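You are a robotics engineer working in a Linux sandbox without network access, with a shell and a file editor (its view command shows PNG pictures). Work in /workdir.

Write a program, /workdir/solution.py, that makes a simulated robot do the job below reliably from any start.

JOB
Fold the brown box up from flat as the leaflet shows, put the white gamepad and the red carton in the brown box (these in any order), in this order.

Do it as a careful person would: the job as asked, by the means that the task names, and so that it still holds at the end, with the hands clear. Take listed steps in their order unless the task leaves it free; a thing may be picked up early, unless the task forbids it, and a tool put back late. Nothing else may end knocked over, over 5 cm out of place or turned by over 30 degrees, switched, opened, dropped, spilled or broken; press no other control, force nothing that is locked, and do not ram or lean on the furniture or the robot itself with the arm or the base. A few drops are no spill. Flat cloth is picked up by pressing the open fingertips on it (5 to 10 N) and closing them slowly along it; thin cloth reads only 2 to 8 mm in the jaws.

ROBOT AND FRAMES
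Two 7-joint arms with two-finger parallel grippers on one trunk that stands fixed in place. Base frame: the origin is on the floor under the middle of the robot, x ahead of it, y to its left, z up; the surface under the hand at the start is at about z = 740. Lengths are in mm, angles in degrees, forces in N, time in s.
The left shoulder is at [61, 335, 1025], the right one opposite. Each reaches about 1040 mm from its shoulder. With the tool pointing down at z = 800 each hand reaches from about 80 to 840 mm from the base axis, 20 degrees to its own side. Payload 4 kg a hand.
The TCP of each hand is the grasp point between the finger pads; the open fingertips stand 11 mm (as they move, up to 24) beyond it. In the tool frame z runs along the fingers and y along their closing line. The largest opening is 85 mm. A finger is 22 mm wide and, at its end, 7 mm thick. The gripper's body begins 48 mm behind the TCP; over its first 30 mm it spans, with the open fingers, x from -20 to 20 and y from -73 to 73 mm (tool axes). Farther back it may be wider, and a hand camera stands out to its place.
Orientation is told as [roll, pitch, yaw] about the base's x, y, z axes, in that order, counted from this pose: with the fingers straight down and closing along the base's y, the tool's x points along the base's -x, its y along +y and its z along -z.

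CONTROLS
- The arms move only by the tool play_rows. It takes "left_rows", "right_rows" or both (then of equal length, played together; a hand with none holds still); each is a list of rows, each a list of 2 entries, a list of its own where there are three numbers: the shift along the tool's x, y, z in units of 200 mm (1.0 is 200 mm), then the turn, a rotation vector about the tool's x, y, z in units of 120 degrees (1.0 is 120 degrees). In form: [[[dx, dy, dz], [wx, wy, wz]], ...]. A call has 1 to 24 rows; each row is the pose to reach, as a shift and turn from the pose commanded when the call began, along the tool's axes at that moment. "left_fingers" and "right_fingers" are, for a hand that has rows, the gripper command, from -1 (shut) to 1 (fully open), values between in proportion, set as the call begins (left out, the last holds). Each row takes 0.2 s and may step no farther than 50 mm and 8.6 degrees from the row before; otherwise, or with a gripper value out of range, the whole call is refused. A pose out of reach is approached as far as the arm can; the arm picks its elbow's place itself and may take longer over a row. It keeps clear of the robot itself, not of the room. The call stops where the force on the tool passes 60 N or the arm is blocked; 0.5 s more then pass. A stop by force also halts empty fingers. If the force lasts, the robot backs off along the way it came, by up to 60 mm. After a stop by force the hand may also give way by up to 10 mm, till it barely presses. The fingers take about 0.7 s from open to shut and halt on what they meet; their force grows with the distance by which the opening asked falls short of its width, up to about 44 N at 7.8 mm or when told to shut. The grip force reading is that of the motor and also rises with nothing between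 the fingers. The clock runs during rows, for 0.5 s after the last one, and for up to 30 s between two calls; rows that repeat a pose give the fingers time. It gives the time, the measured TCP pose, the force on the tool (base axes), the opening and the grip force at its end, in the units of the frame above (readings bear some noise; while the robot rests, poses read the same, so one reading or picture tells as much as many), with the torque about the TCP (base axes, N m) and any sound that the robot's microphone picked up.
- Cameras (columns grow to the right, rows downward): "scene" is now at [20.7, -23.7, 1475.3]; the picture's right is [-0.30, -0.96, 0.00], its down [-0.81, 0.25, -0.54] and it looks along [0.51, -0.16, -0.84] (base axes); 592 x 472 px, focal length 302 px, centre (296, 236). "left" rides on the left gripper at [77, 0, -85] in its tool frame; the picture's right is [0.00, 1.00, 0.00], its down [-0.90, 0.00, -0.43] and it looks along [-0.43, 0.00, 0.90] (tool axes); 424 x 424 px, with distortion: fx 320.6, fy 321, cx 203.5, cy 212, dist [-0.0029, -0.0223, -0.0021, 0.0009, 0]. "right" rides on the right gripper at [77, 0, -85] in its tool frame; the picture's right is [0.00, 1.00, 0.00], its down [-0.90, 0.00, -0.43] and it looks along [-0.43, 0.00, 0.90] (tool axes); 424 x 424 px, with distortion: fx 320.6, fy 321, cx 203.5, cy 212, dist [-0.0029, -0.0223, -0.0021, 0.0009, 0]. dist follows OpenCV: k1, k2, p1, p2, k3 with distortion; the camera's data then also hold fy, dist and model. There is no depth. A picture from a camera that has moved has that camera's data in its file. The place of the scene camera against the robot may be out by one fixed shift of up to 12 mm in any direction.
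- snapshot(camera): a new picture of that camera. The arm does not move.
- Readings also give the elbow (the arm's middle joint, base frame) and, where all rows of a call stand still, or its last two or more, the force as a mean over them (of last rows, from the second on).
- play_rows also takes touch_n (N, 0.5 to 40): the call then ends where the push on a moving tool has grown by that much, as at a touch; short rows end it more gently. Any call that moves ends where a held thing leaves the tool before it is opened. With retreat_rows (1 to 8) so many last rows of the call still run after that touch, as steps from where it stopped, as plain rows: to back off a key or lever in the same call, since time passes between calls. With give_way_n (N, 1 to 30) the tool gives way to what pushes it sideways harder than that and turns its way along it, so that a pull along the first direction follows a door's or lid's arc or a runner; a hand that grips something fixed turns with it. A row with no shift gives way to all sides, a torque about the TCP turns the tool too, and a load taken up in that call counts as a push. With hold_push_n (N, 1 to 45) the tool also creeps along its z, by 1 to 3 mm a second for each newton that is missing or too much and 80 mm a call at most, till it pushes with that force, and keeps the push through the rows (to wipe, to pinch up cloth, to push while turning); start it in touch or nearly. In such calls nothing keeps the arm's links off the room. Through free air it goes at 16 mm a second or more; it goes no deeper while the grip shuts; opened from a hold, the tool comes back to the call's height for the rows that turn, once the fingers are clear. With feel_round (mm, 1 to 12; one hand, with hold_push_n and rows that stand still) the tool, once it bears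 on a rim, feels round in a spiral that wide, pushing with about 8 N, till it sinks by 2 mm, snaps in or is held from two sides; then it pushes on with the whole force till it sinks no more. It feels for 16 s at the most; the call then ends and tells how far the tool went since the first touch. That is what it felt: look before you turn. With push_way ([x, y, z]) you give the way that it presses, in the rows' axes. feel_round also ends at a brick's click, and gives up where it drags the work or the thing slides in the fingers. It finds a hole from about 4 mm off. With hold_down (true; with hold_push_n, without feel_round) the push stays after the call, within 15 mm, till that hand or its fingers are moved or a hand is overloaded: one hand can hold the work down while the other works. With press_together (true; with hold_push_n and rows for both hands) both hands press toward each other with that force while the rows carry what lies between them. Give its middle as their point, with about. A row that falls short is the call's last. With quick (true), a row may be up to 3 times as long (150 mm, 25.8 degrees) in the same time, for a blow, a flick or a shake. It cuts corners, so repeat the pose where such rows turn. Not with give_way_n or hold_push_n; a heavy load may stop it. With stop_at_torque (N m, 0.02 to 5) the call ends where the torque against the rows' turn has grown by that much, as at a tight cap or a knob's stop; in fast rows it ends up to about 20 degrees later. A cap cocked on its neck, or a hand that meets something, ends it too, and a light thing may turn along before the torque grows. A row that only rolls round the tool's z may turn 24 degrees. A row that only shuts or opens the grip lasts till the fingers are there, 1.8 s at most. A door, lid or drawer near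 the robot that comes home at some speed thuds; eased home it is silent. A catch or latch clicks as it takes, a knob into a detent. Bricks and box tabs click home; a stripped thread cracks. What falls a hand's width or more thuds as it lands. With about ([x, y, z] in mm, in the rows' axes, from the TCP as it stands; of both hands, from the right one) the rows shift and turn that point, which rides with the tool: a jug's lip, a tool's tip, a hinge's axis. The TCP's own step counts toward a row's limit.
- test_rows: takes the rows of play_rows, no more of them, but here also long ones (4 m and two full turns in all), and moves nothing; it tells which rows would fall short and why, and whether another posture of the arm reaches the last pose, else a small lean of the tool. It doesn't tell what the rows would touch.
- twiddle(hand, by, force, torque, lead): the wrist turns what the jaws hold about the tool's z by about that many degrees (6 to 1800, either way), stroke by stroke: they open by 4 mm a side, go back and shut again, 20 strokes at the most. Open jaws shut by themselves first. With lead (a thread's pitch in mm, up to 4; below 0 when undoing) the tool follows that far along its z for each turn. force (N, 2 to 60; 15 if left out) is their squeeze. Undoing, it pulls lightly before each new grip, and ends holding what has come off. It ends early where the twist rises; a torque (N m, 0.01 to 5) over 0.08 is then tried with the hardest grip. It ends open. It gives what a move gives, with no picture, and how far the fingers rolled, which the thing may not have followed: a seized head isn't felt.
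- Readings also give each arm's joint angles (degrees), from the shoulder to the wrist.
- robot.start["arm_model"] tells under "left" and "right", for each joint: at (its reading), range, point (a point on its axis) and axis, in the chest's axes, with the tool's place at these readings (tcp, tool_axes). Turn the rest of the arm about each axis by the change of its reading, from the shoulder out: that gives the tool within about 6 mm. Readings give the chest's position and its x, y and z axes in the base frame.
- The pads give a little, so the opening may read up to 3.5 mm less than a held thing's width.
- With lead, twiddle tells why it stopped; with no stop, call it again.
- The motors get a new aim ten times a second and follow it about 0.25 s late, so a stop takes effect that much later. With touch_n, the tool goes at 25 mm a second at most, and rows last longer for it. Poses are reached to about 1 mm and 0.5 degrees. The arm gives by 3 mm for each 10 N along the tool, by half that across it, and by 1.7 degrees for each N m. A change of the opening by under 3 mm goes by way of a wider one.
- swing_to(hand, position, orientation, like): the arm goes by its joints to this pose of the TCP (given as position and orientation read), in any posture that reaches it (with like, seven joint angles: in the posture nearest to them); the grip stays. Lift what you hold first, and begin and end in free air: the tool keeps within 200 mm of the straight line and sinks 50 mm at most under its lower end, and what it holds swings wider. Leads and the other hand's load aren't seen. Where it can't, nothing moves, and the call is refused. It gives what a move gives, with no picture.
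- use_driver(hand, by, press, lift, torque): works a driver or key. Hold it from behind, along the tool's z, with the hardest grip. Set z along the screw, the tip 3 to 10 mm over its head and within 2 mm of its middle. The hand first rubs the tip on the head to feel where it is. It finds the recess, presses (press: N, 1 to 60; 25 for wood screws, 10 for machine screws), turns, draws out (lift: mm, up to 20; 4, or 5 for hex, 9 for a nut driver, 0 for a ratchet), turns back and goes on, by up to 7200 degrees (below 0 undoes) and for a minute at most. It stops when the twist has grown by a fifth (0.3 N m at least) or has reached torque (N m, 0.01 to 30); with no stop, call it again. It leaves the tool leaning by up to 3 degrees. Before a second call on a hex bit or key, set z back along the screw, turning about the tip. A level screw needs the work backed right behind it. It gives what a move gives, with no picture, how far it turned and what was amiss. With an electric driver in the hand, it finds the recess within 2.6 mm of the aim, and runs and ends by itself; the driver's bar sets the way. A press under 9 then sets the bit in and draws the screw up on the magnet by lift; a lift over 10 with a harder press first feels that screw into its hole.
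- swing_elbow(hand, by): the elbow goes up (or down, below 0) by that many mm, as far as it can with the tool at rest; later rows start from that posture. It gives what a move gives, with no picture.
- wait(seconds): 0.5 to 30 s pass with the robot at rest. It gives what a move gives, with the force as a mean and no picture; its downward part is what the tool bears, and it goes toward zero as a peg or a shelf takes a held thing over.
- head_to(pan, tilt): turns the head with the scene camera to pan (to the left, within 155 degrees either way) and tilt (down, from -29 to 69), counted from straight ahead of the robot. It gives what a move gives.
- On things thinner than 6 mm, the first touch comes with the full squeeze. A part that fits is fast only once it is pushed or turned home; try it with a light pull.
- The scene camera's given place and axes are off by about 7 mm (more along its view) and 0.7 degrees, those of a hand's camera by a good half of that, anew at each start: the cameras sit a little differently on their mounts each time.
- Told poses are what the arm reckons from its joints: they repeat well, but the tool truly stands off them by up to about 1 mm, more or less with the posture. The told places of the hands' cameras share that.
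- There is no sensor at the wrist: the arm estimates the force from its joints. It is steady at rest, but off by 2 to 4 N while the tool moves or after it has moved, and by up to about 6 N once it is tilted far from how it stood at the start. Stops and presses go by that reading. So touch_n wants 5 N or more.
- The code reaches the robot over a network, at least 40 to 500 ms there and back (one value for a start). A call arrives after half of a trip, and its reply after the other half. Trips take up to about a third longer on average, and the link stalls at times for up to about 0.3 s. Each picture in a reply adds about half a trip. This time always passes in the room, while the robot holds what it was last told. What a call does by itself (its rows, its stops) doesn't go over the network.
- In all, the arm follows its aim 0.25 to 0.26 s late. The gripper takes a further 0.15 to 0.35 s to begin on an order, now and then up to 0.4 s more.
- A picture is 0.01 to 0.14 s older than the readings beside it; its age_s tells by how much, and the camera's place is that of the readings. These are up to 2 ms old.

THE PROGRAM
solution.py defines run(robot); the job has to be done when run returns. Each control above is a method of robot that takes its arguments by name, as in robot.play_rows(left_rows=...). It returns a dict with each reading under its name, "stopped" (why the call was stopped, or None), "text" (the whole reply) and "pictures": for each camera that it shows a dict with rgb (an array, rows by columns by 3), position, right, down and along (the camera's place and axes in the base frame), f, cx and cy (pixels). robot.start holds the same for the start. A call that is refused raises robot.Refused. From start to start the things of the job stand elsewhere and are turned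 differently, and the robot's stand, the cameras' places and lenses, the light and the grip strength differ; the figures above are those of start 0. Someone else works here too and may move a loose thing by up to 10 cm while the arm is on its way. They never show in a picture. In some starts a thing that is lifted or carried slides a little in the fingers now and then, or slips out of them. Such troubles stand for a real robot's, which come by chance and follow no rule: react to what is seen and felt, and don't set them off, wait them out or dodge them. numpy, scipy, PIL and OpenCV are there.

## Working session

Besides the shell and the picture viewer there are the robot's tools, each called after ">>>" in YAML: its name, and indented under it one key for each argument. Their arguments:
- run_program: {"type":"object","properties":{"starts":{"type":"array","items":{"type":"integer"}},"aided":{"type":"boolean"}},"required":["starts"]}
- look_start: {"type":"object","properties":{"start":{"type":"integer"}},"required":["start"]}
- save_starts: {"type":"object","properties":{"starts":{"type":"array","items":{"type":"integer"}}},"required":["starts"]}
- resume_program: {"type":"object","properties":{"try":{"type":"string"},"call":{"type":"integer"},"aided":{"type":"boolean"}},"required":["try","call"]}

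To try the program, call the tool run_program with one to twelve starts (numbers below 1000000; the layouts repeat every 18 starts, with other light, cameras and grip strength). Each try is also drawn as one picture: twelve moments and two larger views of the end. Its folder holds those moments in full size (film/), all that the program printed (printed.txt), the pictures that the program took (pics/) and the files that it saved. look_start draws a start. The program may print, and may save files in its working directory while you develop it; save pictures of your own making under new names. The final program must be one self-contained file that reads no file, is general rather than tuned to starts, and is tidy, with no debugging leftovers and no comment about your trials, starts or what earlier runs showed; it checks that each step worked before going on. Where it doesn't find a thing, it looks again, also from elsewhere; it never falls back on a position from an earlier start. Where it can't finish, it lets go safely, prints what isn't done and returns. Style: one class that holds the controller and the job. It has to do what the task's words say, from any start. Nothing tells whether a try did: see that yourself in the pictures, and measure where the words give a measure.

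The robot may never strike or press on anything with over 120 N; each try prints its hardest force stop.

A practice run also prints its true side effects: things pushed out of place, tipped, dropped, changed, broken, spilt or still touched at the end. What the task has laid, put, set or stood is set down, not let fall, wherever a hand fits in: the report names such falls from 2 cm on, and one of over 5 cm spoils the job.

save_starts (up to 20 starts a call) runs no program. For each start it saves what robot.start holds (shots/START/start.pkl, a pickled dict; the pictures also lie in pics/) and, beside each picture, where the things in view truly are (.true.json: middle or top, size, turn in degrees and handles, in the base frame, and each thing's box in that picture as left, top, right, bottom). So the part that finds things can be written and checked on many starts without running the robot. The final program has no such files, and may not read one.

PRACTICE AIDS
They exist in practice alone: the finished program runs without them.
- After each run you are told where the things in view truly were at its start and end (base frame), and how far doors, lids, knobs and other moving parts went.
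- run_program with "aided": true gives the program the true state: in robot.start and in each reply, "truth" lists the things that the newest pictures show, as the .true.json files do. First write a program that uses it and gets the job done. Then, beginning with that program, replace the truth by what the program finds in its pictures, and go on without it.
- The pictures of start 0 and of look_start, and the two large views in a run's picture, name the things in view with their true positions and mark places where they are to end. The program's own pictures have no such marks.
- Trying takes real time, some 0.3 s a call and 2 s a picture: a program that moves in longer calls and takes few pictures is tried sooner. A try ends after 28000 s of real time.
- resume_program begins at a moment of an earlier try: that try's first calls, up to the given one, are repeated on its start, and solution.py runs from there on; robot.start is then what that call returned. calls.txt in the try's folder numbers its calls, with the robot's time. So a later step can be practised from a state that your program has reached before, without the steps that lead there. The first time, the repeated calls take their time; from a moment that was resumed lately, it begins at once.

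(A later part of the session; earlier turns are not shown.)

View /tmp/ends.png

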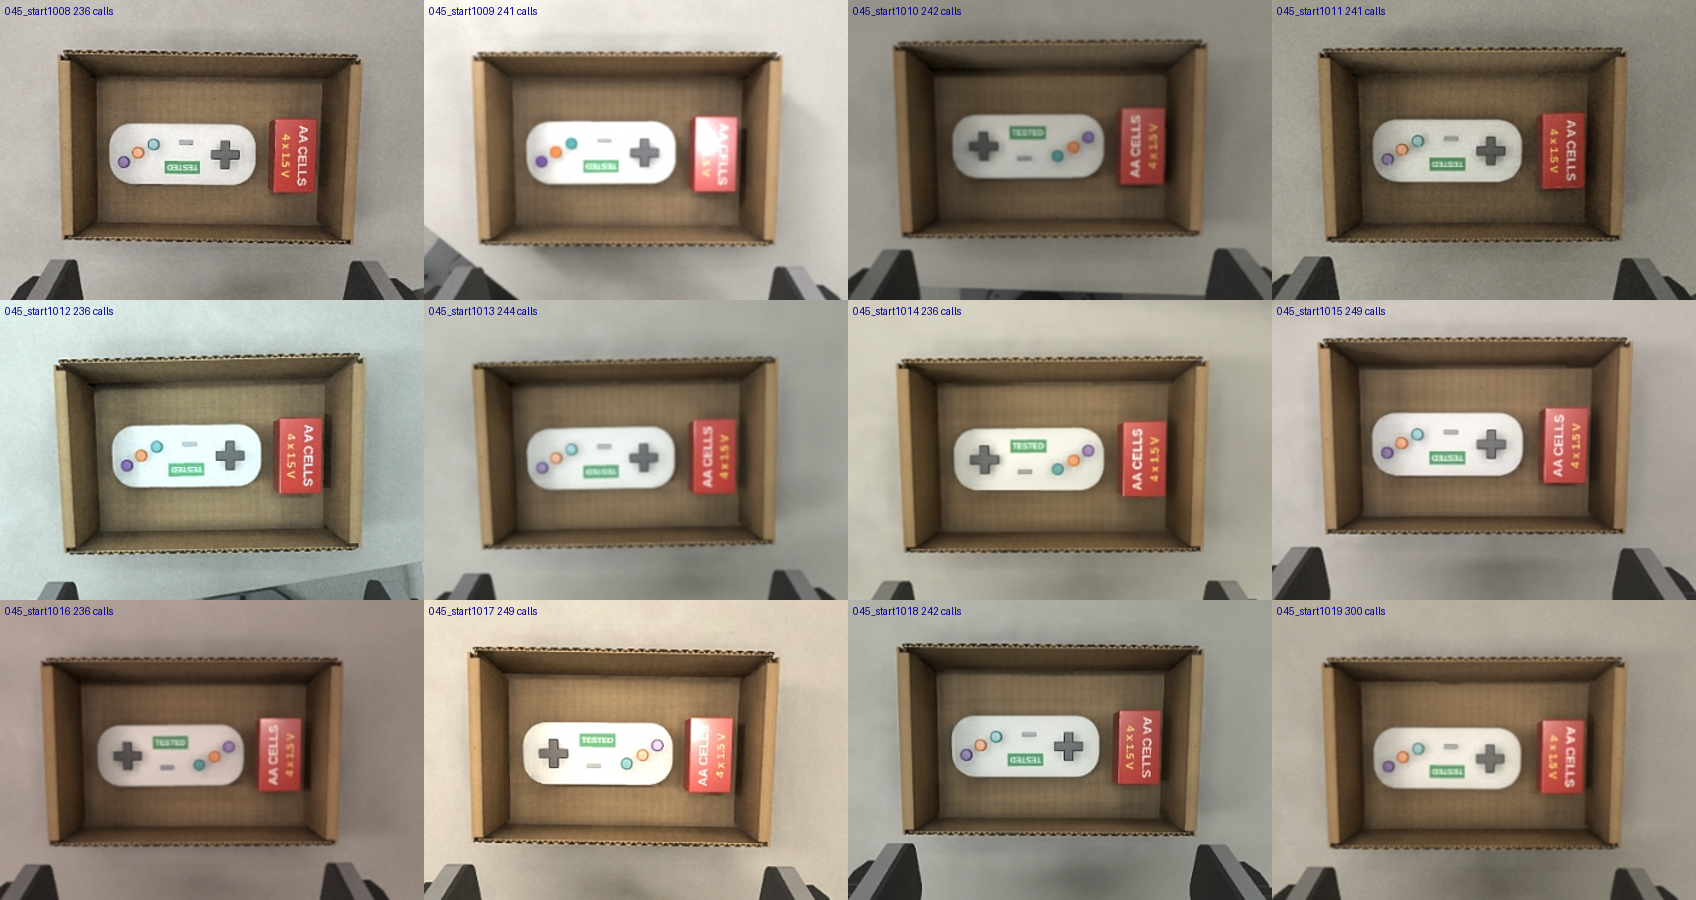

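>>> run_program:
  starts: [1020,1021,1022,1023,1024,1025,2000,2001,2002,2003,2004,2005]

```text
start 1020: the program ran to its end; ended at 710 s after 271 calls; force stops 0; side effects: none; picture: runs/046_start1020/film.png
truly, at the start (base frame, mm): brown box middle [480.0, 6.0, 741.0], turned 142.0 degrees; white gamepad middle [447.0, -415.0, 752.0], turned -28.0 degrees; brown box inside top [478.0, 3.0, 743.0], turned 142.0 degrees; red carton middle [468.0, -308.0, 755.0], turned -79.0 degrees; pocket spray middle [405.0, 543.0, 783.0], turned -90.0 degrees; dusting brush middle [405.0, 480.0, 777.0], turned -90.0 degrees; blue spray cap middle [405.0, 417.0, 753.0], turned 90.0 degrees; swab tube middle [405.0, 354.0, 780.0], turned -90.0 degrees; black tray middle [570.0, 425.0, 754.0], turned -90.0 degrees; brown box left back ear middle [527.0, -153.0, 741.0], turned to 0.0 degrees (shut 90.0, open 0.0); red tube cap middle [405.0, 291.0, 750.0], turned 90.0 degrees; brown box left inner wall middle [645.0, -123.0, 741.0], turned to 0.0 degrees (shut 90.0, open 0.0); brown box left wall top middle [618.0, -101.0, 741.0], turned to 0.0 degrees (shut 90.0, open 0.0); care kit leaflet middle [819.0, 415.0, 873.0], turned -90.0 degrees; brown box left outer wall middle [591.0, -80.0, 741.0], turned to 0.0 degrees (shut 90.0, open 0.0); brown box back wall middle [420.0, -71.0, 741.0], turned to 0.0 degrees (shut 90.0, open 0.0)
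truly, at the end (base frame, mm): brown box middle [483.0, 8.0, 741.0], turned 142.0 degrees; white gamepad middle [465.0, 21.0, 755.0], turned -38.0 degrees; brown box inside top [481.0, 5.0, 743.0], turned 142.0 degrees; red carton middle [538.0, -37.0, 758.0], turned -128.0 degrees; swab tube middle [405.0, 354.0, 780.0], turned -90.0 degrees; red tube cap middle [405.0, 291.0, 750.0], turned 90.0 degrees; blue spray cap middle [405.0, 417.0, 753.0], turned 90.0 degrees; dusting brush middle [405.0, 480.0, 777.0], turned -90.0 degrees; black tray middle [570.0, 425.0, 754.0], turned -90.0 degrees; brown box right wall top middle [400.0, 73.0, 804.0], turned to 92.7 degrees (shut 90.0, open 0.0); pocket spray middle [405.0, 543.0, 783.0], turned -90.0 degrees; brown box right outer wall middle [397.0, 75.0, 773.0], turned to 89.6 degrees (shut 90.0, open 0.0); brown box right inner wall middle [403.0, 70.0, 773.0], turned to 86.6 degrees (shut 90.0, open 0.0); brown box left wall top middle [566.0, -57.0, 804.0], turned to 92.1 degrees (shut 90.0, open 0.0); brown box front wall middle [524.0, 61.0, 773.0], turned to 88.8 degrees (shut 90.0, open 0.0); brown box back wall middle [442.0, -45.0, 773.0], turned to 89.4 degrees (shut 90.0, open 0.0)
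truly, parts that move: brown box left back ear turns from 90 (shut) to 0 (open) degrees: 0 at the start, -41.3 to 162.5 on the way, 89.6 at the end; brown box left inner wall turns from 90 (shut) to 0 (open) degrees: 0 at the start, 0 to 111.7 on the way, 87.2 at the end; brown box left wall top turns from 90 (shut) to 0 (open) degrees: 0 at the start, 0 to 99.3 on the way, 92.1 at the end; brown box left outer wall turns from 90 (shut) to 0 (open) degrees: 0 at the start, 0 to 90.4 on the way, 89.6 at the end; brown box back wall turns from 90 (shut) to 0 (open) degrees: 0 at the start, 0 to 150.2 on the way, 89.4 at the end; brown box right front ear turns from 90 (shut) to 0 (open) degrees: 0 at the start, -37.8 to 160.5 on the way, 89.6 at the end; brown box right outer wall turns from 90 (shut) to 0 (open) degrees: 0 at the start, 0 to 90.5 on the way, 89.6 at the end; brown box right wall top turns from 90 (shut) to 0 (open) degrees: 0 at the start, 0 to 99.3 on the way, 92.7 at the end
Done: the box is folded up and both things lie in it.

start 1021: the program ran to its end; ended at 590 s after 241 calls; force stops 1, the hardest at 60 N; side effects: none; picture: runs/046_start1021/film.png
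truly, at the start (base frame, mm): brown box middle [355.0, -5.0, 741.0], turned -54.0 degrees; white gamepad middle [533.0, -343.0, 752.0], turned -149.0 degrees; brown box inside top [358.0, -2.0, 743.0], turned -54.0 degrees; red carton middle [288.0, -321.0, 755.0], turned -147.0 degrees; brown box back wall middle [434.0, 53.0, 741.0], turned to 0.0 degrees (shut 90.0, open 0.0); brown box front wall middle [275.0, -62.0, 741.0], turned to 0.0 degrees (shut 90.0, open 0.0); brown box right outer wall middle [437.0, -118.0, 741.0], turned to 0.0 degrees (shut 90.0, open 0.0); brown box right inner wall middle [477.0, -174.0, 741.0], turned to 0.0 degrees (shut 90.0, open 0.0); brown box right back ear middle [512.0, -57.0, 741.0], turned to 0.0 degrees (shut 90.0, open 0.0); brown box right wall top middle [457.0, -146.0, 741.0], turned to 0.0 degrees (shut 90.0, open 0.0); brown box right front ear middle [355.0, -171.0, 741.0], turned to 0.0 degrees (shut 90.0, open 0.0); brown box left outer wall middle [273.0, 109.0, 741.0], turned to 0.0 degrees (shut 90.0, open 0.0); brown box left back ear middle [354.0, 161.0, 741.0], turned to 0.0 degrees (shut 90.0, open 0.0); brown box left front ear middle [197.0, 48.0, 741.0], turned to 0.0 degrees (shut 90.0, open 0.0); brown box left wall top middle [252.0, 137.0, 741.0], turned to 0.0 degrees (shut 90.0, open 0.0); brown box left inner wall middle [232.0, 165.0, 741.0], turned to 0.0 degrees (shut 90.0, open 0.0)
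truly, at the end (base frame, mm): brown box middle [356.0, -7.0, 741.0], turned -53.0 degrees; white gamepad middle [343.0, 11.0, 755.0], turned 127.0 degrees; brown box inside top [359.0, -4.0, 743.0], turned -53.0 degrees; red carton middle [400.0, -64.0, 758.0], turned -144.0 degrees; swab tube middle [305.0, 354.0, 780.0], turned -90.0 degrees; black tray middle [470.0, 425.0, 754.0], turned -90.0 degrees; red tube cap middle [305.0, 291.0, 750.0], turned 90.0 degrees; brown box right wall top middle [419.0, -91.0, 804.0], turned to 93.6 degrees (shut 90.0, open 0.0); blue spray cap middle [305.0, 417.0, 753.0], turned 90.0 degrees; dusting brush middle [305.0, 480.0, 777.0], turned -90.0 degrees; brown box right outer wall middle [421.0, -94.0, 773.0], turned to 89.6 degrees (shut 90.0, open 0.0); brown box right inner wall middle [416.0, -88.0, 773.0], turned to 85.8 degrees (shut 90.0, open 0.0); care kit leaflet middle [719.0, 415.0, 873.0], turned -90.0 degrees; brown box left wall top middle [293.0, 77.0, 804.0], turned to 93.3 degrees (shut 90.0, open 0.0); pocket spray middle [305.0, 543.0, 783.0], turned -90.0 degrees; brown box left outer wall middle [291.0, 80.0, 773.0], turned to 89.6 degrees (shut 90.0, open 0.0)
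truly, parts that move: brown box back wall turns from 90 (shut) to 0 (open) degrees: 0 at the start, 0 to 150.9 on the way, 90 at the end; brown box front wall turns from 90 (shut) to 0 (open) degrees: 0 at the start, 0 to 149.6 on the way, 89.2 at the end; brown box right outer wall turns from 90 (shut) to 0 (open) degrees: 0 at the start, 0 to 90.5 on the way, 89.6 at the end; brown box right inner wall turns from 90 (shut) to 0 (open) degrees: 0 at the start, 0 to 112.9 on the way, 85.8 at the end; brown box right back ear turns from 90 (shut) to 0 (open) degrees: 0 at the start, -44.2 to 159.1 on the way, 89.6 at the end; brown box right wall top turns from 90 (shut) to 0 (open) degrees: 0 at the start, 0 to 99.7 on the way, 93.6 at the end; brown box right front ear turns from 90 (shut) to 0 (open) degrees: 0 at the start, -39.1 to 160.6 on the way, 89.6 at the end; brown box left outer wall turns from 90 (shut) to 0 (open) degrees: 0 at the start, 0 to 90.4 on the way, 89.6 at the end
Done: the box is folded up and both things lie in it.

start 1022: the program ran to its end; ended at 581 s after 240 calls; force stops 0; side effects: none; picture: runs/046_start1022/film.png
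truly, at the start (base frame, mm): brown box middle [576.0, 48.0, 741.0], turned 71.0 degrees; white gamepad middle [655.0, -265.0, 752.0], turned 9.0 degrees; brown box inside top [572.0, 49.0, 743.0], turned 71.0 degrees; red carton middle [656.0, -376.0, 755.0], turned 15.0 degrees; brown box back wall middle [483.0, 79.0, 741.0], turned to 0.0 degrees (shut 90.0, open 0.0); brown box right back ear middle [527.0, 206.0, 741.0], turned to 0.0 degrees (shut 90.0, open 0.0); brown box right outer wall middle [621.0, 180.0, 741.0], turned to 0.0 degrees (shut 90.0, open 0.0); brown box right wall top middle [632.0, 213.0, 741.0], turned to 0.0 degrees (shut 90.0, open 0.0); red tube cap middle [505.0, 291.0, 750.0], turned 90.0 degrees; brown box right inner wall middle [643.0, 246.0, 741.0], turned to 0.0 degrees (shut 90.0, open 0.0); swab tube middle [505.0, 354.0, 780.0], turned -90.0 degrees; brown box right front ear middle [711.0, 144.0, 741.0], turned to 0.0 degrees (shut 90.0, open 0.0); brown box front wall middle [669.0, 16.0, 741.0], turned to 0.0 degrees (shut 90.0, open 0.0); brown box left inner wall middle [509.0, -150.0, 741.0], turned to 0.0 degrees (shut 90.0, open 0.0); brown box left back ear middle [441.0, -49.0, 741.0], turned to 0.0 degrees (shut 90.0, open 0.0); brown box left wall top middle [520.0, -118.0, 741.0], turned to 0.0 degrees (shut 90.0, open 0.0)
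truly, at the end (base frame, mm): brown box middle [580.0, 47.0, 741.0], turned 71.0 degrees; white gamepad middle [586.0, 67.0, 755.0], turned 71.0 degrees; brown box inside top [576.0, 48.0, 743.0], turned 71.0 degrees; red carton middle [554.0, -21.0, 758.0], turned -19.0 degrees; swab tube middle [505.0, 354.0, 780.0], turned -90.0 degrees; red tube cap middle [505.0, 291.0, 750.0], turned 90.0 degrees; blue spray cap middle [505.0, 417.0, 753.0], turned 90.0 degrees; dusting brush middle [505.0, 480.0, 777.0], turned -90.0 degrees; brown box right wall top middle [614.0, 146.0, 804.0], turned to 91.1 degrees (shut 90.0, open 0.0); brown box right outer wall middle [615.0, 150.0, 773.0], turned to 89.5 degrees (shut 90.0, open 0.0); pocket spray middle [505.0, 543.0, 783.0], turned -90.0 degrees; brown box right inner wall middle [613.0, 143.0, 773.0], turned to 88.2 degrees (shut 90.0, open 0.0); brown box left wall top middle [545.0, -52.0, 805.0], turned to 88.6 degrees (shut 90.0, open 0.0); brown box back wall middle [517.0, 69.0, 773.0], turned to 89.1 degrees (shut 90.0, open 0.0); black tray middle [670.0, 425.0, 754.0], turned -90.0 degrees; brown box left outer wall middle [544.0, -56.0, 773.0], turned to 89.5 degrees (shut 90.0, open 0.0)
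truly, parts that move: brown box back wall turns from 90 (shut) to 0 (open) degrees: 0 at the start, 0 to 149.8 on the way, 89.1 at the end; brown box right back ear turns from 90 (shut) to 0 (open) degrees: 0 at the start, -39.8 to 163 on the way, 89.6 at the end; brown box right outer wall turns from 90 (shut) to 0 (open) degrees: 0 at the start, 0 to 90.5 on the way, 89.5 at the end; brown box right wall top turns from 90 (shut) to 0 (open) degrees: 0 at the start, 0 to 98.6 on the way, 91.1 at the end; brown box right inner wall turns from 90 (shut) to 0 (open) degrees: 0 at the start, 0 to 111.1 on the way, 88.2 at the end; brown box right front ear turns from 90 (shut) to 0 (open) degrees: 0 at the start, -24.9 to 159.2 on the way, 89.6 at the end; brown box front wall turns from 90 (shut) to 0 (open) degrees: 0 at the start, 0 to 145.4 on the way, 86.4 at the end; brown box left inner wall turns from 90 (shut) to 0 (open) degrees: 0 at the start, 0 to 111.8 on the way, 90.8 at the end
Done: the box is folded up and both things lie in it.

start 1023: the program ran to its end; ended at 620 s after 241 calls; force stops 0; side effects: none; picture: runs/046_start1023/film.png
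truly, at the start (base frame, mm): brown box middle [576.0, -56.0, 741.0], turned -129.0 degrees; white gamepad middle [632.0, -408.0, 752.0], turned -125.0 degrees; brown box inside top [579.0, -58.0, 743.0], turned -129.0 degrees; red carton middle [702.0, -245.0, 755.0], turned 85.0 degrees; brown box right inner wall middle [444.0, -218.0, 741.0], turned to 0.0 degrees (shut 90.0, open 0.0); brown box right back ear middle [566.0, -221.0, 741.0], turned to 0.0 degrees (shut 90.0, open 0.0); brown box right wall top middle [466.0, -191.0, 741.0], turned to 0.0 degrees (shut 90.0, open 0.0); brown box front wall middle [500.0, 6.0, 741.0], turned to 0.0 degrees (shut 90.0, open 0.0); brown box right front ear middle [416.0, -99.0, 741.0], turned to 0.0 degrees (shut 90.0, open 0.0); brown box right outer wall middle [487.0, -164.0, 741.0], turned to 0.0 degrees (shut 90.0, open 0.0); red tube cap middle [455.0, 241.0, 750.0], turned 90.0 degrees; brown box left front ear middle [586.0, 110.0, 741.0], turned to 0.0 degrees (shut 90.0, open 0.0); swab tube middle [455.0, 304.0, 780.0], turned -90.0 degrees; brown box back wall middle [652.0, -117.0, 741.0], turned to 0.0 degrees (shut 90.0, open 0.0); brown box left outer wall middle [664.0, 53.0, 741.0], turned to 0.0 degrees (shut 90.0, open 0.0); brown box left wall top middle [686.0, 80.0, 741.0], turned to 0.0 degrees (shut 90.0, open 0.0)
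truly, at the end (base frame, mm): brown box middle [575.0, -56.0, 741.0], turned -130.0 degrees; white gamepad middle [588.0, -40.0, 755.0], turned -130.0 degrees; brown box inside top [578.0, -59.0, 743.0], turned -130.0 degrees; red carton middle [529.0, -113.0, 758.0], turned 141.0 degrees; swab tube middle [455.0, 304.0, 780.0], turned -90.0 degrees; blue spray cap middle [455.0, 367.0, 753.0], turned 90.0 degrees; dusting brush middle [455.0, 430.0, 777.0], turned -90.0 degrees; red tube cap middle [455.0, 241.0, 750.0], turned 90.0 degrees; brown box right wall top middle [508.0, -137.0, 804.0], turned to 93.6 degrees (shut 90.0, open 0.0); brown box right back ear middle [537.0, -161.0, 773.0], turned to 89.6 degrees (shut 90.0, open 0.0); pocket spray middle [455.0, 493.0, 783.0], turned -90.0 degrees; brown box right outer wall middle [506.0, -140.0, 773.0], turned to 89.6 degrees (shut 90.0, open 0.0); brown box right inner wall middle [511.0, -134.0, 773.0], turned to 85.8 degrees (shut 90.0, open 0.0); black tray middle [620.0, 375.0, 754.0], turned -90.0 degrees; brown box back wall middle [628.0, -99.0, 773.0], turned to 87.3 degrees (shut 90.0, open 0.0); brown box front wall middle [524.0, -14.0, 773.0], turned to 89.3 degrees (shut 90.0, open 0.0)
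truly, parts that move: brown box right inner wall turns from 90 (shut) to 0 (open) degrees: 0 at the start, 0 to 108.6 on the way, 85.8 at the end; brown box right back ear turns from 90 (shut) to 0 (open) degrees: 0 at the start, -27.9 to 159.8 on the way, 89.6 at the end; brown box right wall top turns from 90 (shut) to 0 (open) degrees: 0 at the start, 0 to 98.7 on the way, 93.6 at the end; brown box front wall turns from 90 (shut) to 0 (open) degrees: 0 at the start, 0 to 149.8 on the way, 89.3 at the end; brown box right front ear turns from 90 (shut) to 0 (open) degrees: 0 at the start, -40 to 160.7 on the way, 89.6 at the end; brown box right outer wall turns from 90 (shut) to 0 (open) degrees: 0 at the start, 0 to 90.4 on the way, 89.6 at the end; brown box left front ear turns from 90 (shut) to 0 (open) degrees: 0 at the start, -40 to 160.8 on the way, 89.6 at the end; brown box back wall turns from 90 (shut) to 0 (open) degrees: 0 at the start, 0 to 146.8 on the way, 87.3 at the end
Done: the box is folded up and both things lie in it.

start 1024: the program ran to its end; ended at 576 s after 245 calls; force stops 0; side effects: none; picture: runs/046_start1024/film.png
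truly, at the start (base frame, mm): brown box middle [459.0, -66.0, 741.0], turned -108.0 degrees; white gamepad middle [443.0, -351.0, 752.0], turned -21.0 degrees; brown box inside top [463.0, -67.0, 743.0], turned -108.0 degrees; red carton middle [596.0, -336.0, 755.0], turned 15.0 degrees; brown box right inner wall middle [394.0, -265.0, 741.0], turned to 0.0 degrees (shut 90.0, open 0.0); brown box front wall middle [366.0, -35.0, 741.0], turned to 0.0 degrees (shut 90.0, open 0.0); brown box right wall top middle [405.0, -232.0, 741.0], turned to 0.0 degrees (shut 90.0, open 0.0); brown box left front ear middle [410.0, 92.0, 741.0], turned to 0.0 degrees (shut 90.0, open 0.0); brown box right outer wall middle [416.0, -199.0, 741.0], turned to 0.0 degrees (shut 90.0, open 0.0); brown box right front ear middle [325.0, -164.0, 741.0], turned to 0.0 degrees (shut 90.0, open 0.0); brown box left outer wall middle [503.0, 67.0, 741.0], turned to 0.0 degrees (shut 90.0, open 0.0); brown box left wall top middle [514.0, 100.0, 741.0], turned to 0.0 degrees (shut 90.0, open 0.0); brown box right back ear middle [509.0, -224.0, 741.0], turned to 0.0 degrees (shut 90.0, open 0.0); brown box left inner wall middle [525.0, 133.0, 741.0], turned to 0.0 degrees (shut 90.0, open 0.0); brown box back wall middle [553.0, -97.0, 741.0], turned to 0.0 degrees (shut 90.0, open 0.0); brown box left back ear middle [594.0, 32.0, 741.0], turned to 0.0 degrees (shut 90.0, open 0.0)
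truly, at the end (base frame, mm): brown box middle [460.0, -67.0, 741.0], turned -108.0 degrees; white gamepad middle [465.0, -46.0, 755.0], turned -108.0 degrees; brown box inside top [463.0, -68.0, 743.0], turned -108.0 degrees; red carton middle [437.0, -134.0, 758.0], turned -19.0 degrees; brown box right wall top middle [427.0, -167.0, 804.0], turned to 92.9 degrees (shut 90.0, open 0.0); swab tube middle [355.0, 354.0, 780.0], turned -90.0 degrees; brown box right back ear middle [463.0, -179.0, 773.0], turned to 89.6 degrees (shut 90.0, open 0.0); red tube cap middle [355.0, 291.0, 750.0], turned 90.0 degrees; brown box right outer wall middle [426.0, -170.0, 773.0], turned to 89.6 degrees (shut 90.0, open 0.0); brown box right inner wall middle [428.0, -163.0, 773.0], turned to 86.4 degrees (shut 90.0, open 0.0); black tray middle [520.0, 425.0, 754.0], turned -90.0 degrees; brown box right front ear middle [392.0, -156.0, 772.0], turned to 89.6 degrees (shut 90.0, open 0.0); blue spray cap middle [355.0, 417.0, 753.0], turned 90.0 degrees; dusting brush middle [355.0, 480.0, 777.0], turned -90.0 degrees; brown box back wall middle [524.0, -89.0, 773.0], turned to 87.3 degrees (shut 90.0, open 0.0); pocket spray middle [355.0, 543.0, 783.0], turned -90.0 degrees
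truly, parts that move: brown box right inner wall turns from 90 (shut) to 0 (open) degrees: 0 at the start, -0.1 to 110.7 on the way, 86.4 at the end; brown box front wall turns from 90 (shut) to 0 (open) degrees: 0 at the start, 0 to 151 on the way, 89.9 at the end; brown box right wall top turns from 90 (shut) to 0 (open) degrees: 0 at the start, 0 to 99 on the way, 92.9 at the end; brown box left front ear turns from 90 (shut) to 0 (open) degrees: 0 at the start, -44.6 to 161.5 on the way, 89.6 at the end; brown box right outer wall turns from 90 (shut) to 0 (open) degrees: 0 at the start, 0 to 90.4 on the way, 89.6 at the end; brown box right front ear turns from 90 (shut) to 0 (open) degrees: 0 at the start, -44.6 to 161.7 on the way, 89.6 at the end; brown box left outer wall turns from 90 (shut) to 0 (open) degrees: 0 at the start, 0 to 90.4 on the way, 89.6 at the end; brown box left wall top turns from 90 (shut) to 0 (open) degrees: 0 at the start, 0 to 99.5 on the way, 92.6 at the end
Done: the box is folded up and both things lie in it.

start 1025: the program ran to its end; ended at 615 s after 236 calls; force stops 0; side effects: none; picture: runs/046_start1025/film.png
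truly, at the start (base frame, mm): brown box middle [460.0, -36.0, 741.0], turned 101.0 degrees; white gamepad middle [474.0, -370.0, 752.0], turned -162.0 degrees; brown box inside top [456.0, -36.0, 743.0], turned 101.0 degrees; red carton middle [639.0, -196.0, 755.0], turned -37.0 degrees; brown box right outer wall middle [433.0, 102.0, 741.0], turned to 0.0 degrees (shut 90.0, open 0.0); brown box right wall top middle [426.0, 136.0, 741.0], turned to 0.0 degrees (shut 90.0, open 0.0); brown box right front ear middle [529.0, 116.0, 741.0], turned to 0.0 degrees (shut 90.0, open 0.0); brown box right inner wall middle [419.0, 170.0, 741.0], turned to 0.0 degrees (shut 90.0, open 0.0); brown box right back ear middle [339.0, 78.0, 741.0], turned to 0.0 degrees (shut 90.0, open 0.0); brown box front wall middle [556.0, -16.0, 741.0], turned to 0.0 degrees (shut 90.0, open 0.0); brown box left inner wall middle [501.0, -241.0, 741.0], turned to 0.0 degrees (shut 90.0, open 0.0); brown box back wall middle [364.0, -55.0, 741.0], turned to 0.0 degrees (shut 90.0, open 0.0); brown box left wall top middle [494.0, -207.0, 741.0], turned to 0.0 degrees (shut 90.0, open 0.0); brown box left outer wall middle [488.0, -173.0, 741.0], turned to 0.0 degrees (shut 90.0, open 0.0); red tube cap middle [405.0, 291.0, 750.0], turned 90.0 degrees; brown box left front ear middle [581.0, -149.0, 741.0], turned to 0.0 degrees (shut 90.0, open 0.0)
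truly, at the end (base frame, mm): brown box middle [461.0, -36.0, 741.0], turned 101.0 degrees; white gamepad middle [458.0, -17.0, 755.0], turned -79.0 degrees; brown box inside top [457.0, -37.0, 743.0], turned 101.0 degrees; red carton middle [475.0, -107.0, 758.0], turned 11.0 degrees; swab tube middle [405.0, 354.0, 780.0], turned -90.0 degrees; red tube cap middle [405.0, 291.0, 750.0], turned 90.0 degrees; brown box left wall top middle [481.0, -139.0, 804.0], turned to 90.6 degrees (shut 90.0, open 0.0); blue spray cap middle [405.0, 417.0, 753.0], turned 90.0 degrees; brown box left back ear middle [446.0, -146.0, 772.0], turned to 89.6 degrees (shut 90.0, open 0.0); dusting brush middle [405.0, 480.0, 777.0], turned -90.0 degrees; brown box left outer wall middle [482.0, -142.0, 773.0], turned to 89.6 degrees (shut 90.0, open 0.0); brown box left inner wall middle [481.0, -135.0, 773.0], turned to 88.8 degrees (shut 90.0, open 0.0); black tray middle [570.0, 425.0, 754.0], turned -90.0 degrees; brown box left front ear middle [519.0, -131.0, 773.0], turned to 89.6 degrees (shut 90.0, open 0.0); brown box right wall top middle [440.0, 67.0, 804.0], turned to 93.4 degrees (shut 90.0, open 0.0); pocket spray middle [405.0, 543.0, 783.0], turned -90.0 degrees
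truly, parts that move: brown box right outer wall turns from 90 (shut) to 0 (open) degrees: 0 at the start, 0 to 90.5 on the way, 89.6 at the end; brown box right wall top turns from 90 (shut) to 0 (open) degrees: 0 at the start, 0 to 99.6 on the way, 93.4 at the end; brown box right front ear turns from 90 (shut) to 0 (open) degrees: 0 at the start, -27.4 to 159 on the way, 89.6 at the end; brown box right inner wall turns from 90 (shut) to 0 (open) degrees: 0 at the start, 0 to 111.2 on the way, 85.9 at the end; brown box right back ear turns from 90 (shut) to 0 (open) degrees: 0 at the start, -45.7 to 162.2 on the way, 89.6 at the end; brown box front wall turns from 90 (shut) to 0 (open) degrees: 0 at the start, 0 to 146.3 on the way, 87 at the end; brown box left inner wall turns from 90 (shut) to 0 (open) degrees: 0 at the start, 0 to 113.5 on the way, 88.8 at the end; brown box back wall turns from 90 (shut) to 0 (open) degrees: 0 at the start, 0 to 151.3 on the way, 90.4 at the end
Done: the box is folded up and both things lie in it.

start 2000: the program ran to its end; ended at 600 s after 242 calls; force stops 0; side effects: none; picture: runs/046_start2000/film.png
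truly, at the start (base frame, mm): brown box middle [434.0, -15.0, 741.0], turned -87.0 degrees; white gamepad middle [491.0, -409.0, 752.0], turned -12.0 degrees; brown box inside top [438.0, -15.0, 743.0], turned -87.0 degrees; red carton middle [642.0, -335.0, 755.0], turned -66.0 degrees; brown box front wall middle [336.0, -20.0, 741.0], turned to 0.0 degrees (shut 90.0, open 0.0); brown box left front ear middle [331.0, 115.0, 741.0], turned to 0.0 degrees (shut 90.0, open 0.0); brown box left outer wall middle [427.0, 125.0, 741.0], turned to 0.0 degrees (shut 90.0, open 0.0); brown box left wall top middle [425.0, 160.0, 741.0], turned to 0.0 degrees (shut 90.0, open 0.0); brown box back wall middle [532.0, -10.0, 741.0], turned to 0.0 degrees (shut 90.0, open 0.0); brown box left inner wall middle [424.0, 194.0, 741.0], turned to 0.0 degrees (shut 90.0, open 0.0); brown box left back ear middle [524.0, 125.0, 741.0], turned to 0.0 degrees (shut 90.0, open 0.0); brown box right inner wall middle [445.0, -224.0, 741.0], turned to 0.0 degrees (shut 90.0, open 0.0); brown box right front ear middle [344.0, -154.0, 741.0], turned to 0.0 degrees (shut 90.0, open 0.0); brown box right wall top middle [443.0, -189.0, 741.0], turned to 0.0 degrees (shut 90.0, open 0.0); brown box right outer wall middle [441.0, -155.0, 741.0], turned to 0.0 degrees (shut 90.0, open 0.0); brown box right back ear middle [537.0, -145.0, 741.0], turned to 0.0 degrees (shut 90.0, open 0.0)
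truly, at the end (base frame, mm): brown box middle [435.0, -17.0, 741.0], turned -87.0 degrees; white gamepad middle [433.0, 4.0, 755.0], turned -87.0 degrees; brown box inside top [439.0, -17.0, 743.0], turned -87.0 degrees; red carton middle [438.0, -90.0, 758.0], turned 3.0 degrees; swab tube middle [405.0, 354.0, 780.0], turned -90.0 degrees; red tube cap middle [405.0, 291.0, 750.0], turned 90.0 degrees; brown box right wall top middle [440.0, -122.0, 804.0], turned to 93.1 degrees (shut 90.0, open 0.0); blue spray cap middle [405.0, 417.0, 753.0], turned 90.0 degrees; dusting brush middle [405.0, 480.0, 777.0], turned -90.0 degrees; brown box left wall top middle [431.0, 88.0, 804.0], turned to 93.7 degrees (shut 90.0, open 0.0); brown box right outer wall middle [441.0, -125.0, 773.0], turned to 89.6 degrees (shut 90.0, open 0.0); black tray middle [570.0, 425.0, 754.0], turned -90.0 degrees; brown box right inner wall middle [440.0, -118.0, 773.0], turned to 86.2 degrees (shut 90.0, open 0.0); brown box left outer wall middle [430.0, 92.0, 773.0], turned to 89.6 degrees (shut 90.0, open 0.0); brown box left inner wall middle [431.0, 85.0, 773.0], turned to 85.6 degrees (shut 90.0, open 0.0); pocket spray middle [405.0, 543.0, 783.0], turned -90.0 degrees
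truly, parts that move: brown box front wall turns from 90 (shut) to 0 (open) degrees: 0 at the start, 0 to 150.5 on the way, 89.8 at the end; brown box left front ear turns from 90 (shut) to 0 (open) degrees: 0 at the start, -42.9 to 162.5 on the way, 89.6 at the end; brown box left outer wall turns from 90 (shut) to 0 (open) degrees: 0 at the start, 0 to 90.4 on the way, 89.6 at the end; brown box left wall top turns from 90 (shut) to 0 (open) degrees: 0 at the start, 0 to 99.8 on the way, 93.7 at the end; brown box back wall turns from 90 (shut) to 0 (open) degrees: 0 at the start, 0 to 146.9 on the way, 87.5 at the end; brown box left inner wall turns from 90 (shut) to 0 (open) degrees: 0 at the start, 0 to 111.4 on the way, 85.6 at the end; brown box left back ear turns from 90 (shut) to 0 (open) degrees: 0 at the start, -27.9 to 158.6 on the way, 89.6 at the end; brown box right inner wall turns from 90 (shut) to 0 (open) degrees: 0 at the start, 0 to 111.1 on the way, 86.2 at the end
Done: the box is folded up and both things lie in it.

start 2001: the program ran to its end; ended at 699 s after 261 calls; force stops 0; side effects: none; picture: runs/046_start2001/film.png
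truly, at the start (base frame, mm): brown box middle [515.0, 51.0, 741.0], turned 62.0 degrees; white gamepad middle [471.0, -350.0, 752.0], turned 3.0 degrees; brown box inside top [511.0, 53.0, 743.0], turned 62.0 degrees; red carton middle [589.0, -245.0, 755.0], turned -131.0 degrees; brown box left inner wall middle [415.0, -133.0, 741.0], turned to 0.0 degrees (shut 90.0, open 0.0); brown box back wall middle [428.0, 97.0, 741.0], turned to 0.0 degrees (shut 90.0, open 0.0); brown box left front ear middle [536.0, -114.0, 741.0], turned to 0.0 degrees (shut 90.0, open 0.0); brown box left wall top middle [431.0, -103.0, 741.0], turned to 0.0 degrees (shut 90.0, open 0.0); brown box left outer wall middle [448.0, -72.0, 741.0], turned to 0.0 degrees (shut 90.0, open 0.0); brown box left back ear middle [365.0, -22.0, 741.0], turned to 0.0 degrees (shut 90.0, open 0.0); brown box right back ear middle [494.0, 215.0, 741.0], turned to 0.0 degrees (shut 90.0, open 0.0); brown box right outer wall middle [581.0, 174.0, 741.0], turned to 0.0 degrees (shut 90.0, open 0.0); brown box front wall middle [601.0, 4.0, 741.0], turned to 0.0 degrees (shut 90.0, open 0.0); brown box right wall top middle [598.0, 205.0, 741.0], turned to 0.0 degrees (shut 90.0, open 0.0); red tube cap middle [405.0, 291.0, 750.0], turned 90.0 degrees; brown box right front ear middle [664.0, 123.0, 741.0], turned to 0.0 degrees (shut 90.0, open 0.0)
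truly, at the end (base frame, mm): brown box middle [517.0, 51.0, 741.0], turned 61.0 degrees; white gamepad middle [525.0, 70.0, 755.0], turned 61.0 degrees; brown box inside top [514.0, 53.0, 743.0], turned 61.0 degrees; red carton middle [478.0, -13.0, 758.0], turned 151.0 degrees; swab tube middle [405.0, 354.0, 780.0], turned -90.0 degrees; red tube cap middle [405.0, 291.0, 750.0], turned 90.0 degrees; blue spray cap middle [405.0, 417.0, 753.0], turned 90.0 degrees; brown box right wall top middle [568.0, 144.0, 804.0], turned to 93.3 degrees (shut 90.0, open 0.0); dusting brush middle [405.0, 480.0, 777.0], turned -90.0 degrees; black tray middle [570.0, 425.0, 754.0], turned -90.0 degrees; brown box right outer wall middle [569.0, 147.0, 773.0], turned to 89.6 degrees (shut 90.0, open 0.0); brown box right inner wall middle [566.0, 140.0, 773.0], turned to 86.1 degrees (shut 90.0, open 0.0); brown box back wall middle [458.0, 83.0, 773.0], turned to 89.4 degrees (shut 90.0, open 0.0); pocket spray middle [405.0, 543.0, 783.0], turned -90.0 degrees; brown box left wall top middle [467.0, -41.0, 805.0], turned to 89.9 degrees (shut 90.0, open 0.0); brown box left outer wall middle [465.0, -44.0, 773.0], turned to 89.5 degrees (shut 90.0, open 0.0)
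truly, parts that move: brown box left inner wall turns from 90 (shut) to 0 (open) degrees: 0 at the start, 0 to 112.2 on the way, 89.4 at the end; brown box back wall turns from 90 (shut) to 0 (open) degrees: 0 at the start, 0 to 149.7 on the way, 89.4 at the end; brown box left front ear turns from 90 (shut) to 0 (open) degrees: 0 at the start, -27.9 to 157.2 on the way, 89.6 at the end; brown box left wall top turns from 90 (shut) to 0 (open) degrees: 0 at the start, 0 to 98.5 on the way, 89.9 at the end; brown box left outer wall turns from 90 (shut) to 0 (open) degrees: 0 at the start, 0 to 90.4 on the way, 89.5 at the end; brown box left back ear turns from 90 (shut) to 0 (open) degrees: 0 at the start, -39.5 to 161.9 on the way, 89.6 at the end; brown box right back ear turns from 90 (shut) to 0 (open) degrees: 0 at the start, -39.5 to 161.1 on the way, 89.6 at the end; brown box right outer wall turns from 90 (shut) to 0 (open) degrees: 0 at the start, 0 to 90.5 on the way, 89.6 at the end
Done: the box is folded up and both things lie in it.

start 2002: the program ran to its end; ended at 668 s after 254 calls; force stops 0; side effects: none; picture: runs/046_start2002/film.png
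truly, at the start (base frame, mm): brown box middle [626.0, 17.0, 741.0], turned 81.0 degrees; white gamepad middle [726.0, -367.0, 752.0], turned 55.0 degrees; brown box inside top [622.0, 17.0, 743.0], turned 81.0 degrees; red carton middle [562.0, -404.0, 755.0], turned -145.0 degrees; brown box back wall middle [529.0, 32.0, 741.0], turned to 0.0 degrees (shut 90.0, open 0.0); brown box right back ear middle [551.0, 165.0, 741.0], turned to 0.0 degrees (shut 90.0, open 0.0); brown box left inner wall middle [594.0, -190.0, 741.0], turned to 0.0 degrees (shut 90.0, open 0.0); brown box right outer wall middle [647.0, 155.0, 741.0], turned to 0.0 degrees (shut 90.0, open 0.0); brown box left wall top middle [599.0, -156.0, 741.0], turned to 0.0 degrees (shut 90.0, open 0.0); brown box left back ear middle [509.0, -102.0, 741.0], turned to 0.0 degrees (shut 90.0, open 0.0); brown box right wall top middle [652.0, 189.0, 741.0], turned to 0.0 degrees (shut 90.0, open 0.0); red tube cap middle [605.0, 291.0, 750.0], turned 90.0 degrees; brown box right inner wall middle [657.0, 223.0, 741.0], turned to 0.0 degrees (shut 90.0, open 0.0); swab tube middle [605.0, 354.0, 780.0], turned -90.0 degrees; brown box left outer wall middle [604.0, -122.0, 741.0], turned to 0.0 degrees (shut 90.0, open 0.0); brown box front wall middle [723.0, 2.0, 741.0], turned to 0.0 degrees (shut 90.0, open 0.0)
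truly, at the end (base frame, mm): brown box middle [626.0, 18.0, 741.0], turned 81.0 degrees; white gamepad middle [629.0, 39.0, 755.0], turned 82.0 degrees; brown box inside top [622.0, 18.0, 743.0], turned 81.0 degrees; red carton middle [615.0, -53.0, 758.0], turned 172.0 degrees; swab tube middle [605.0, 354.0, 780.0], turned -90.0 degrees; red tube cap middle [605.0, 291.0, 750.0], turned 90.0 degrees; blue spray cap middle [605.0, 417.0, 753.0], turned 90.0 degrees; dusting brush middle [605.0, 480.0, 777.0], turned -90.0 degrees; brown box right wall top middle [642.0, 122.0, 805.0], turned to 89.7 degrees (shut 90.0, open 0.0); brown box left wall top middle [610.0, -86.0, 804.0], turned to 92.4 degrees (shut 90.0, open 0.0); brown box left back ear middle [573.0, -81.0, 772.0], turned to 89.6 degrees (shut 90.0, open 0.0); brown box right outer wall middle [642.0, 125.0, 773.0], turned to 89.5 degrees (shut 90.0, open 0.0); brown box right inner wall middle [641.0, 118.0, 774.0], turned to 89.6 degrees (shut 90.0, open 0.0); brown box left outer wall middle [610.0, -90.0, 773.0], turned to 89.5 degrees (shut 90.0, open 0.0); pocket spray middle [605.0, 543.0, 783.0], turned -90.0 degrees; brown box left front ear middle [648.0, -92.0, 774.0], turned to 89.6 degrees (shut 90.0, open 0.0)
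truly, parts that move: brown box back wall turns from 90 (shut) to 0 (open) degrees: 0 at the start, 0 to 148.6 on the way, 88.5 at the end; brown box right back ear turns from 90 (shut) to 0 (open) degrees: 0 at the start, -34.6 to 160.3 on the way, 89.6 at the end; brown box left inner wall turns from 90 (shut) to 0 (open) degrees: 0 at the start, -0.1 to 109.8 on the way, 86.9 at the end; brown box right outer wall turns from 90 (shut) to 0 (open) degrees: 0 at the start, 0 to 90.5 on the way, 89.5 at the end; brown box left wall top turns from 90 (shut) to 0 (open) degrees: 0 at the start, 0 to 99.4 on the way, 92.4 at the end; brown box left back ear turns from 90 (shut) to 0 (open) degrees: 0 at the start, -34.6 to 162.1 on the way, 89.6 at the end; brown box right wall top turns from 90 (shut) to 0 (open) degrees: 0 at the start, 0 to 98.9 on the way, 89.7 at the end; brown box right inner wall turns from 90 (shut) to 0 (open) degrees: 0 at the start, 0 to 110.3 on the way, 89.6 at the end
Done: the box is folded up and both things lie in it.

start 2003: the program ran to its end; ended at 670 s after 247 calls; force stops 0; side effects: none; picture: runs/046_start2003/film.png
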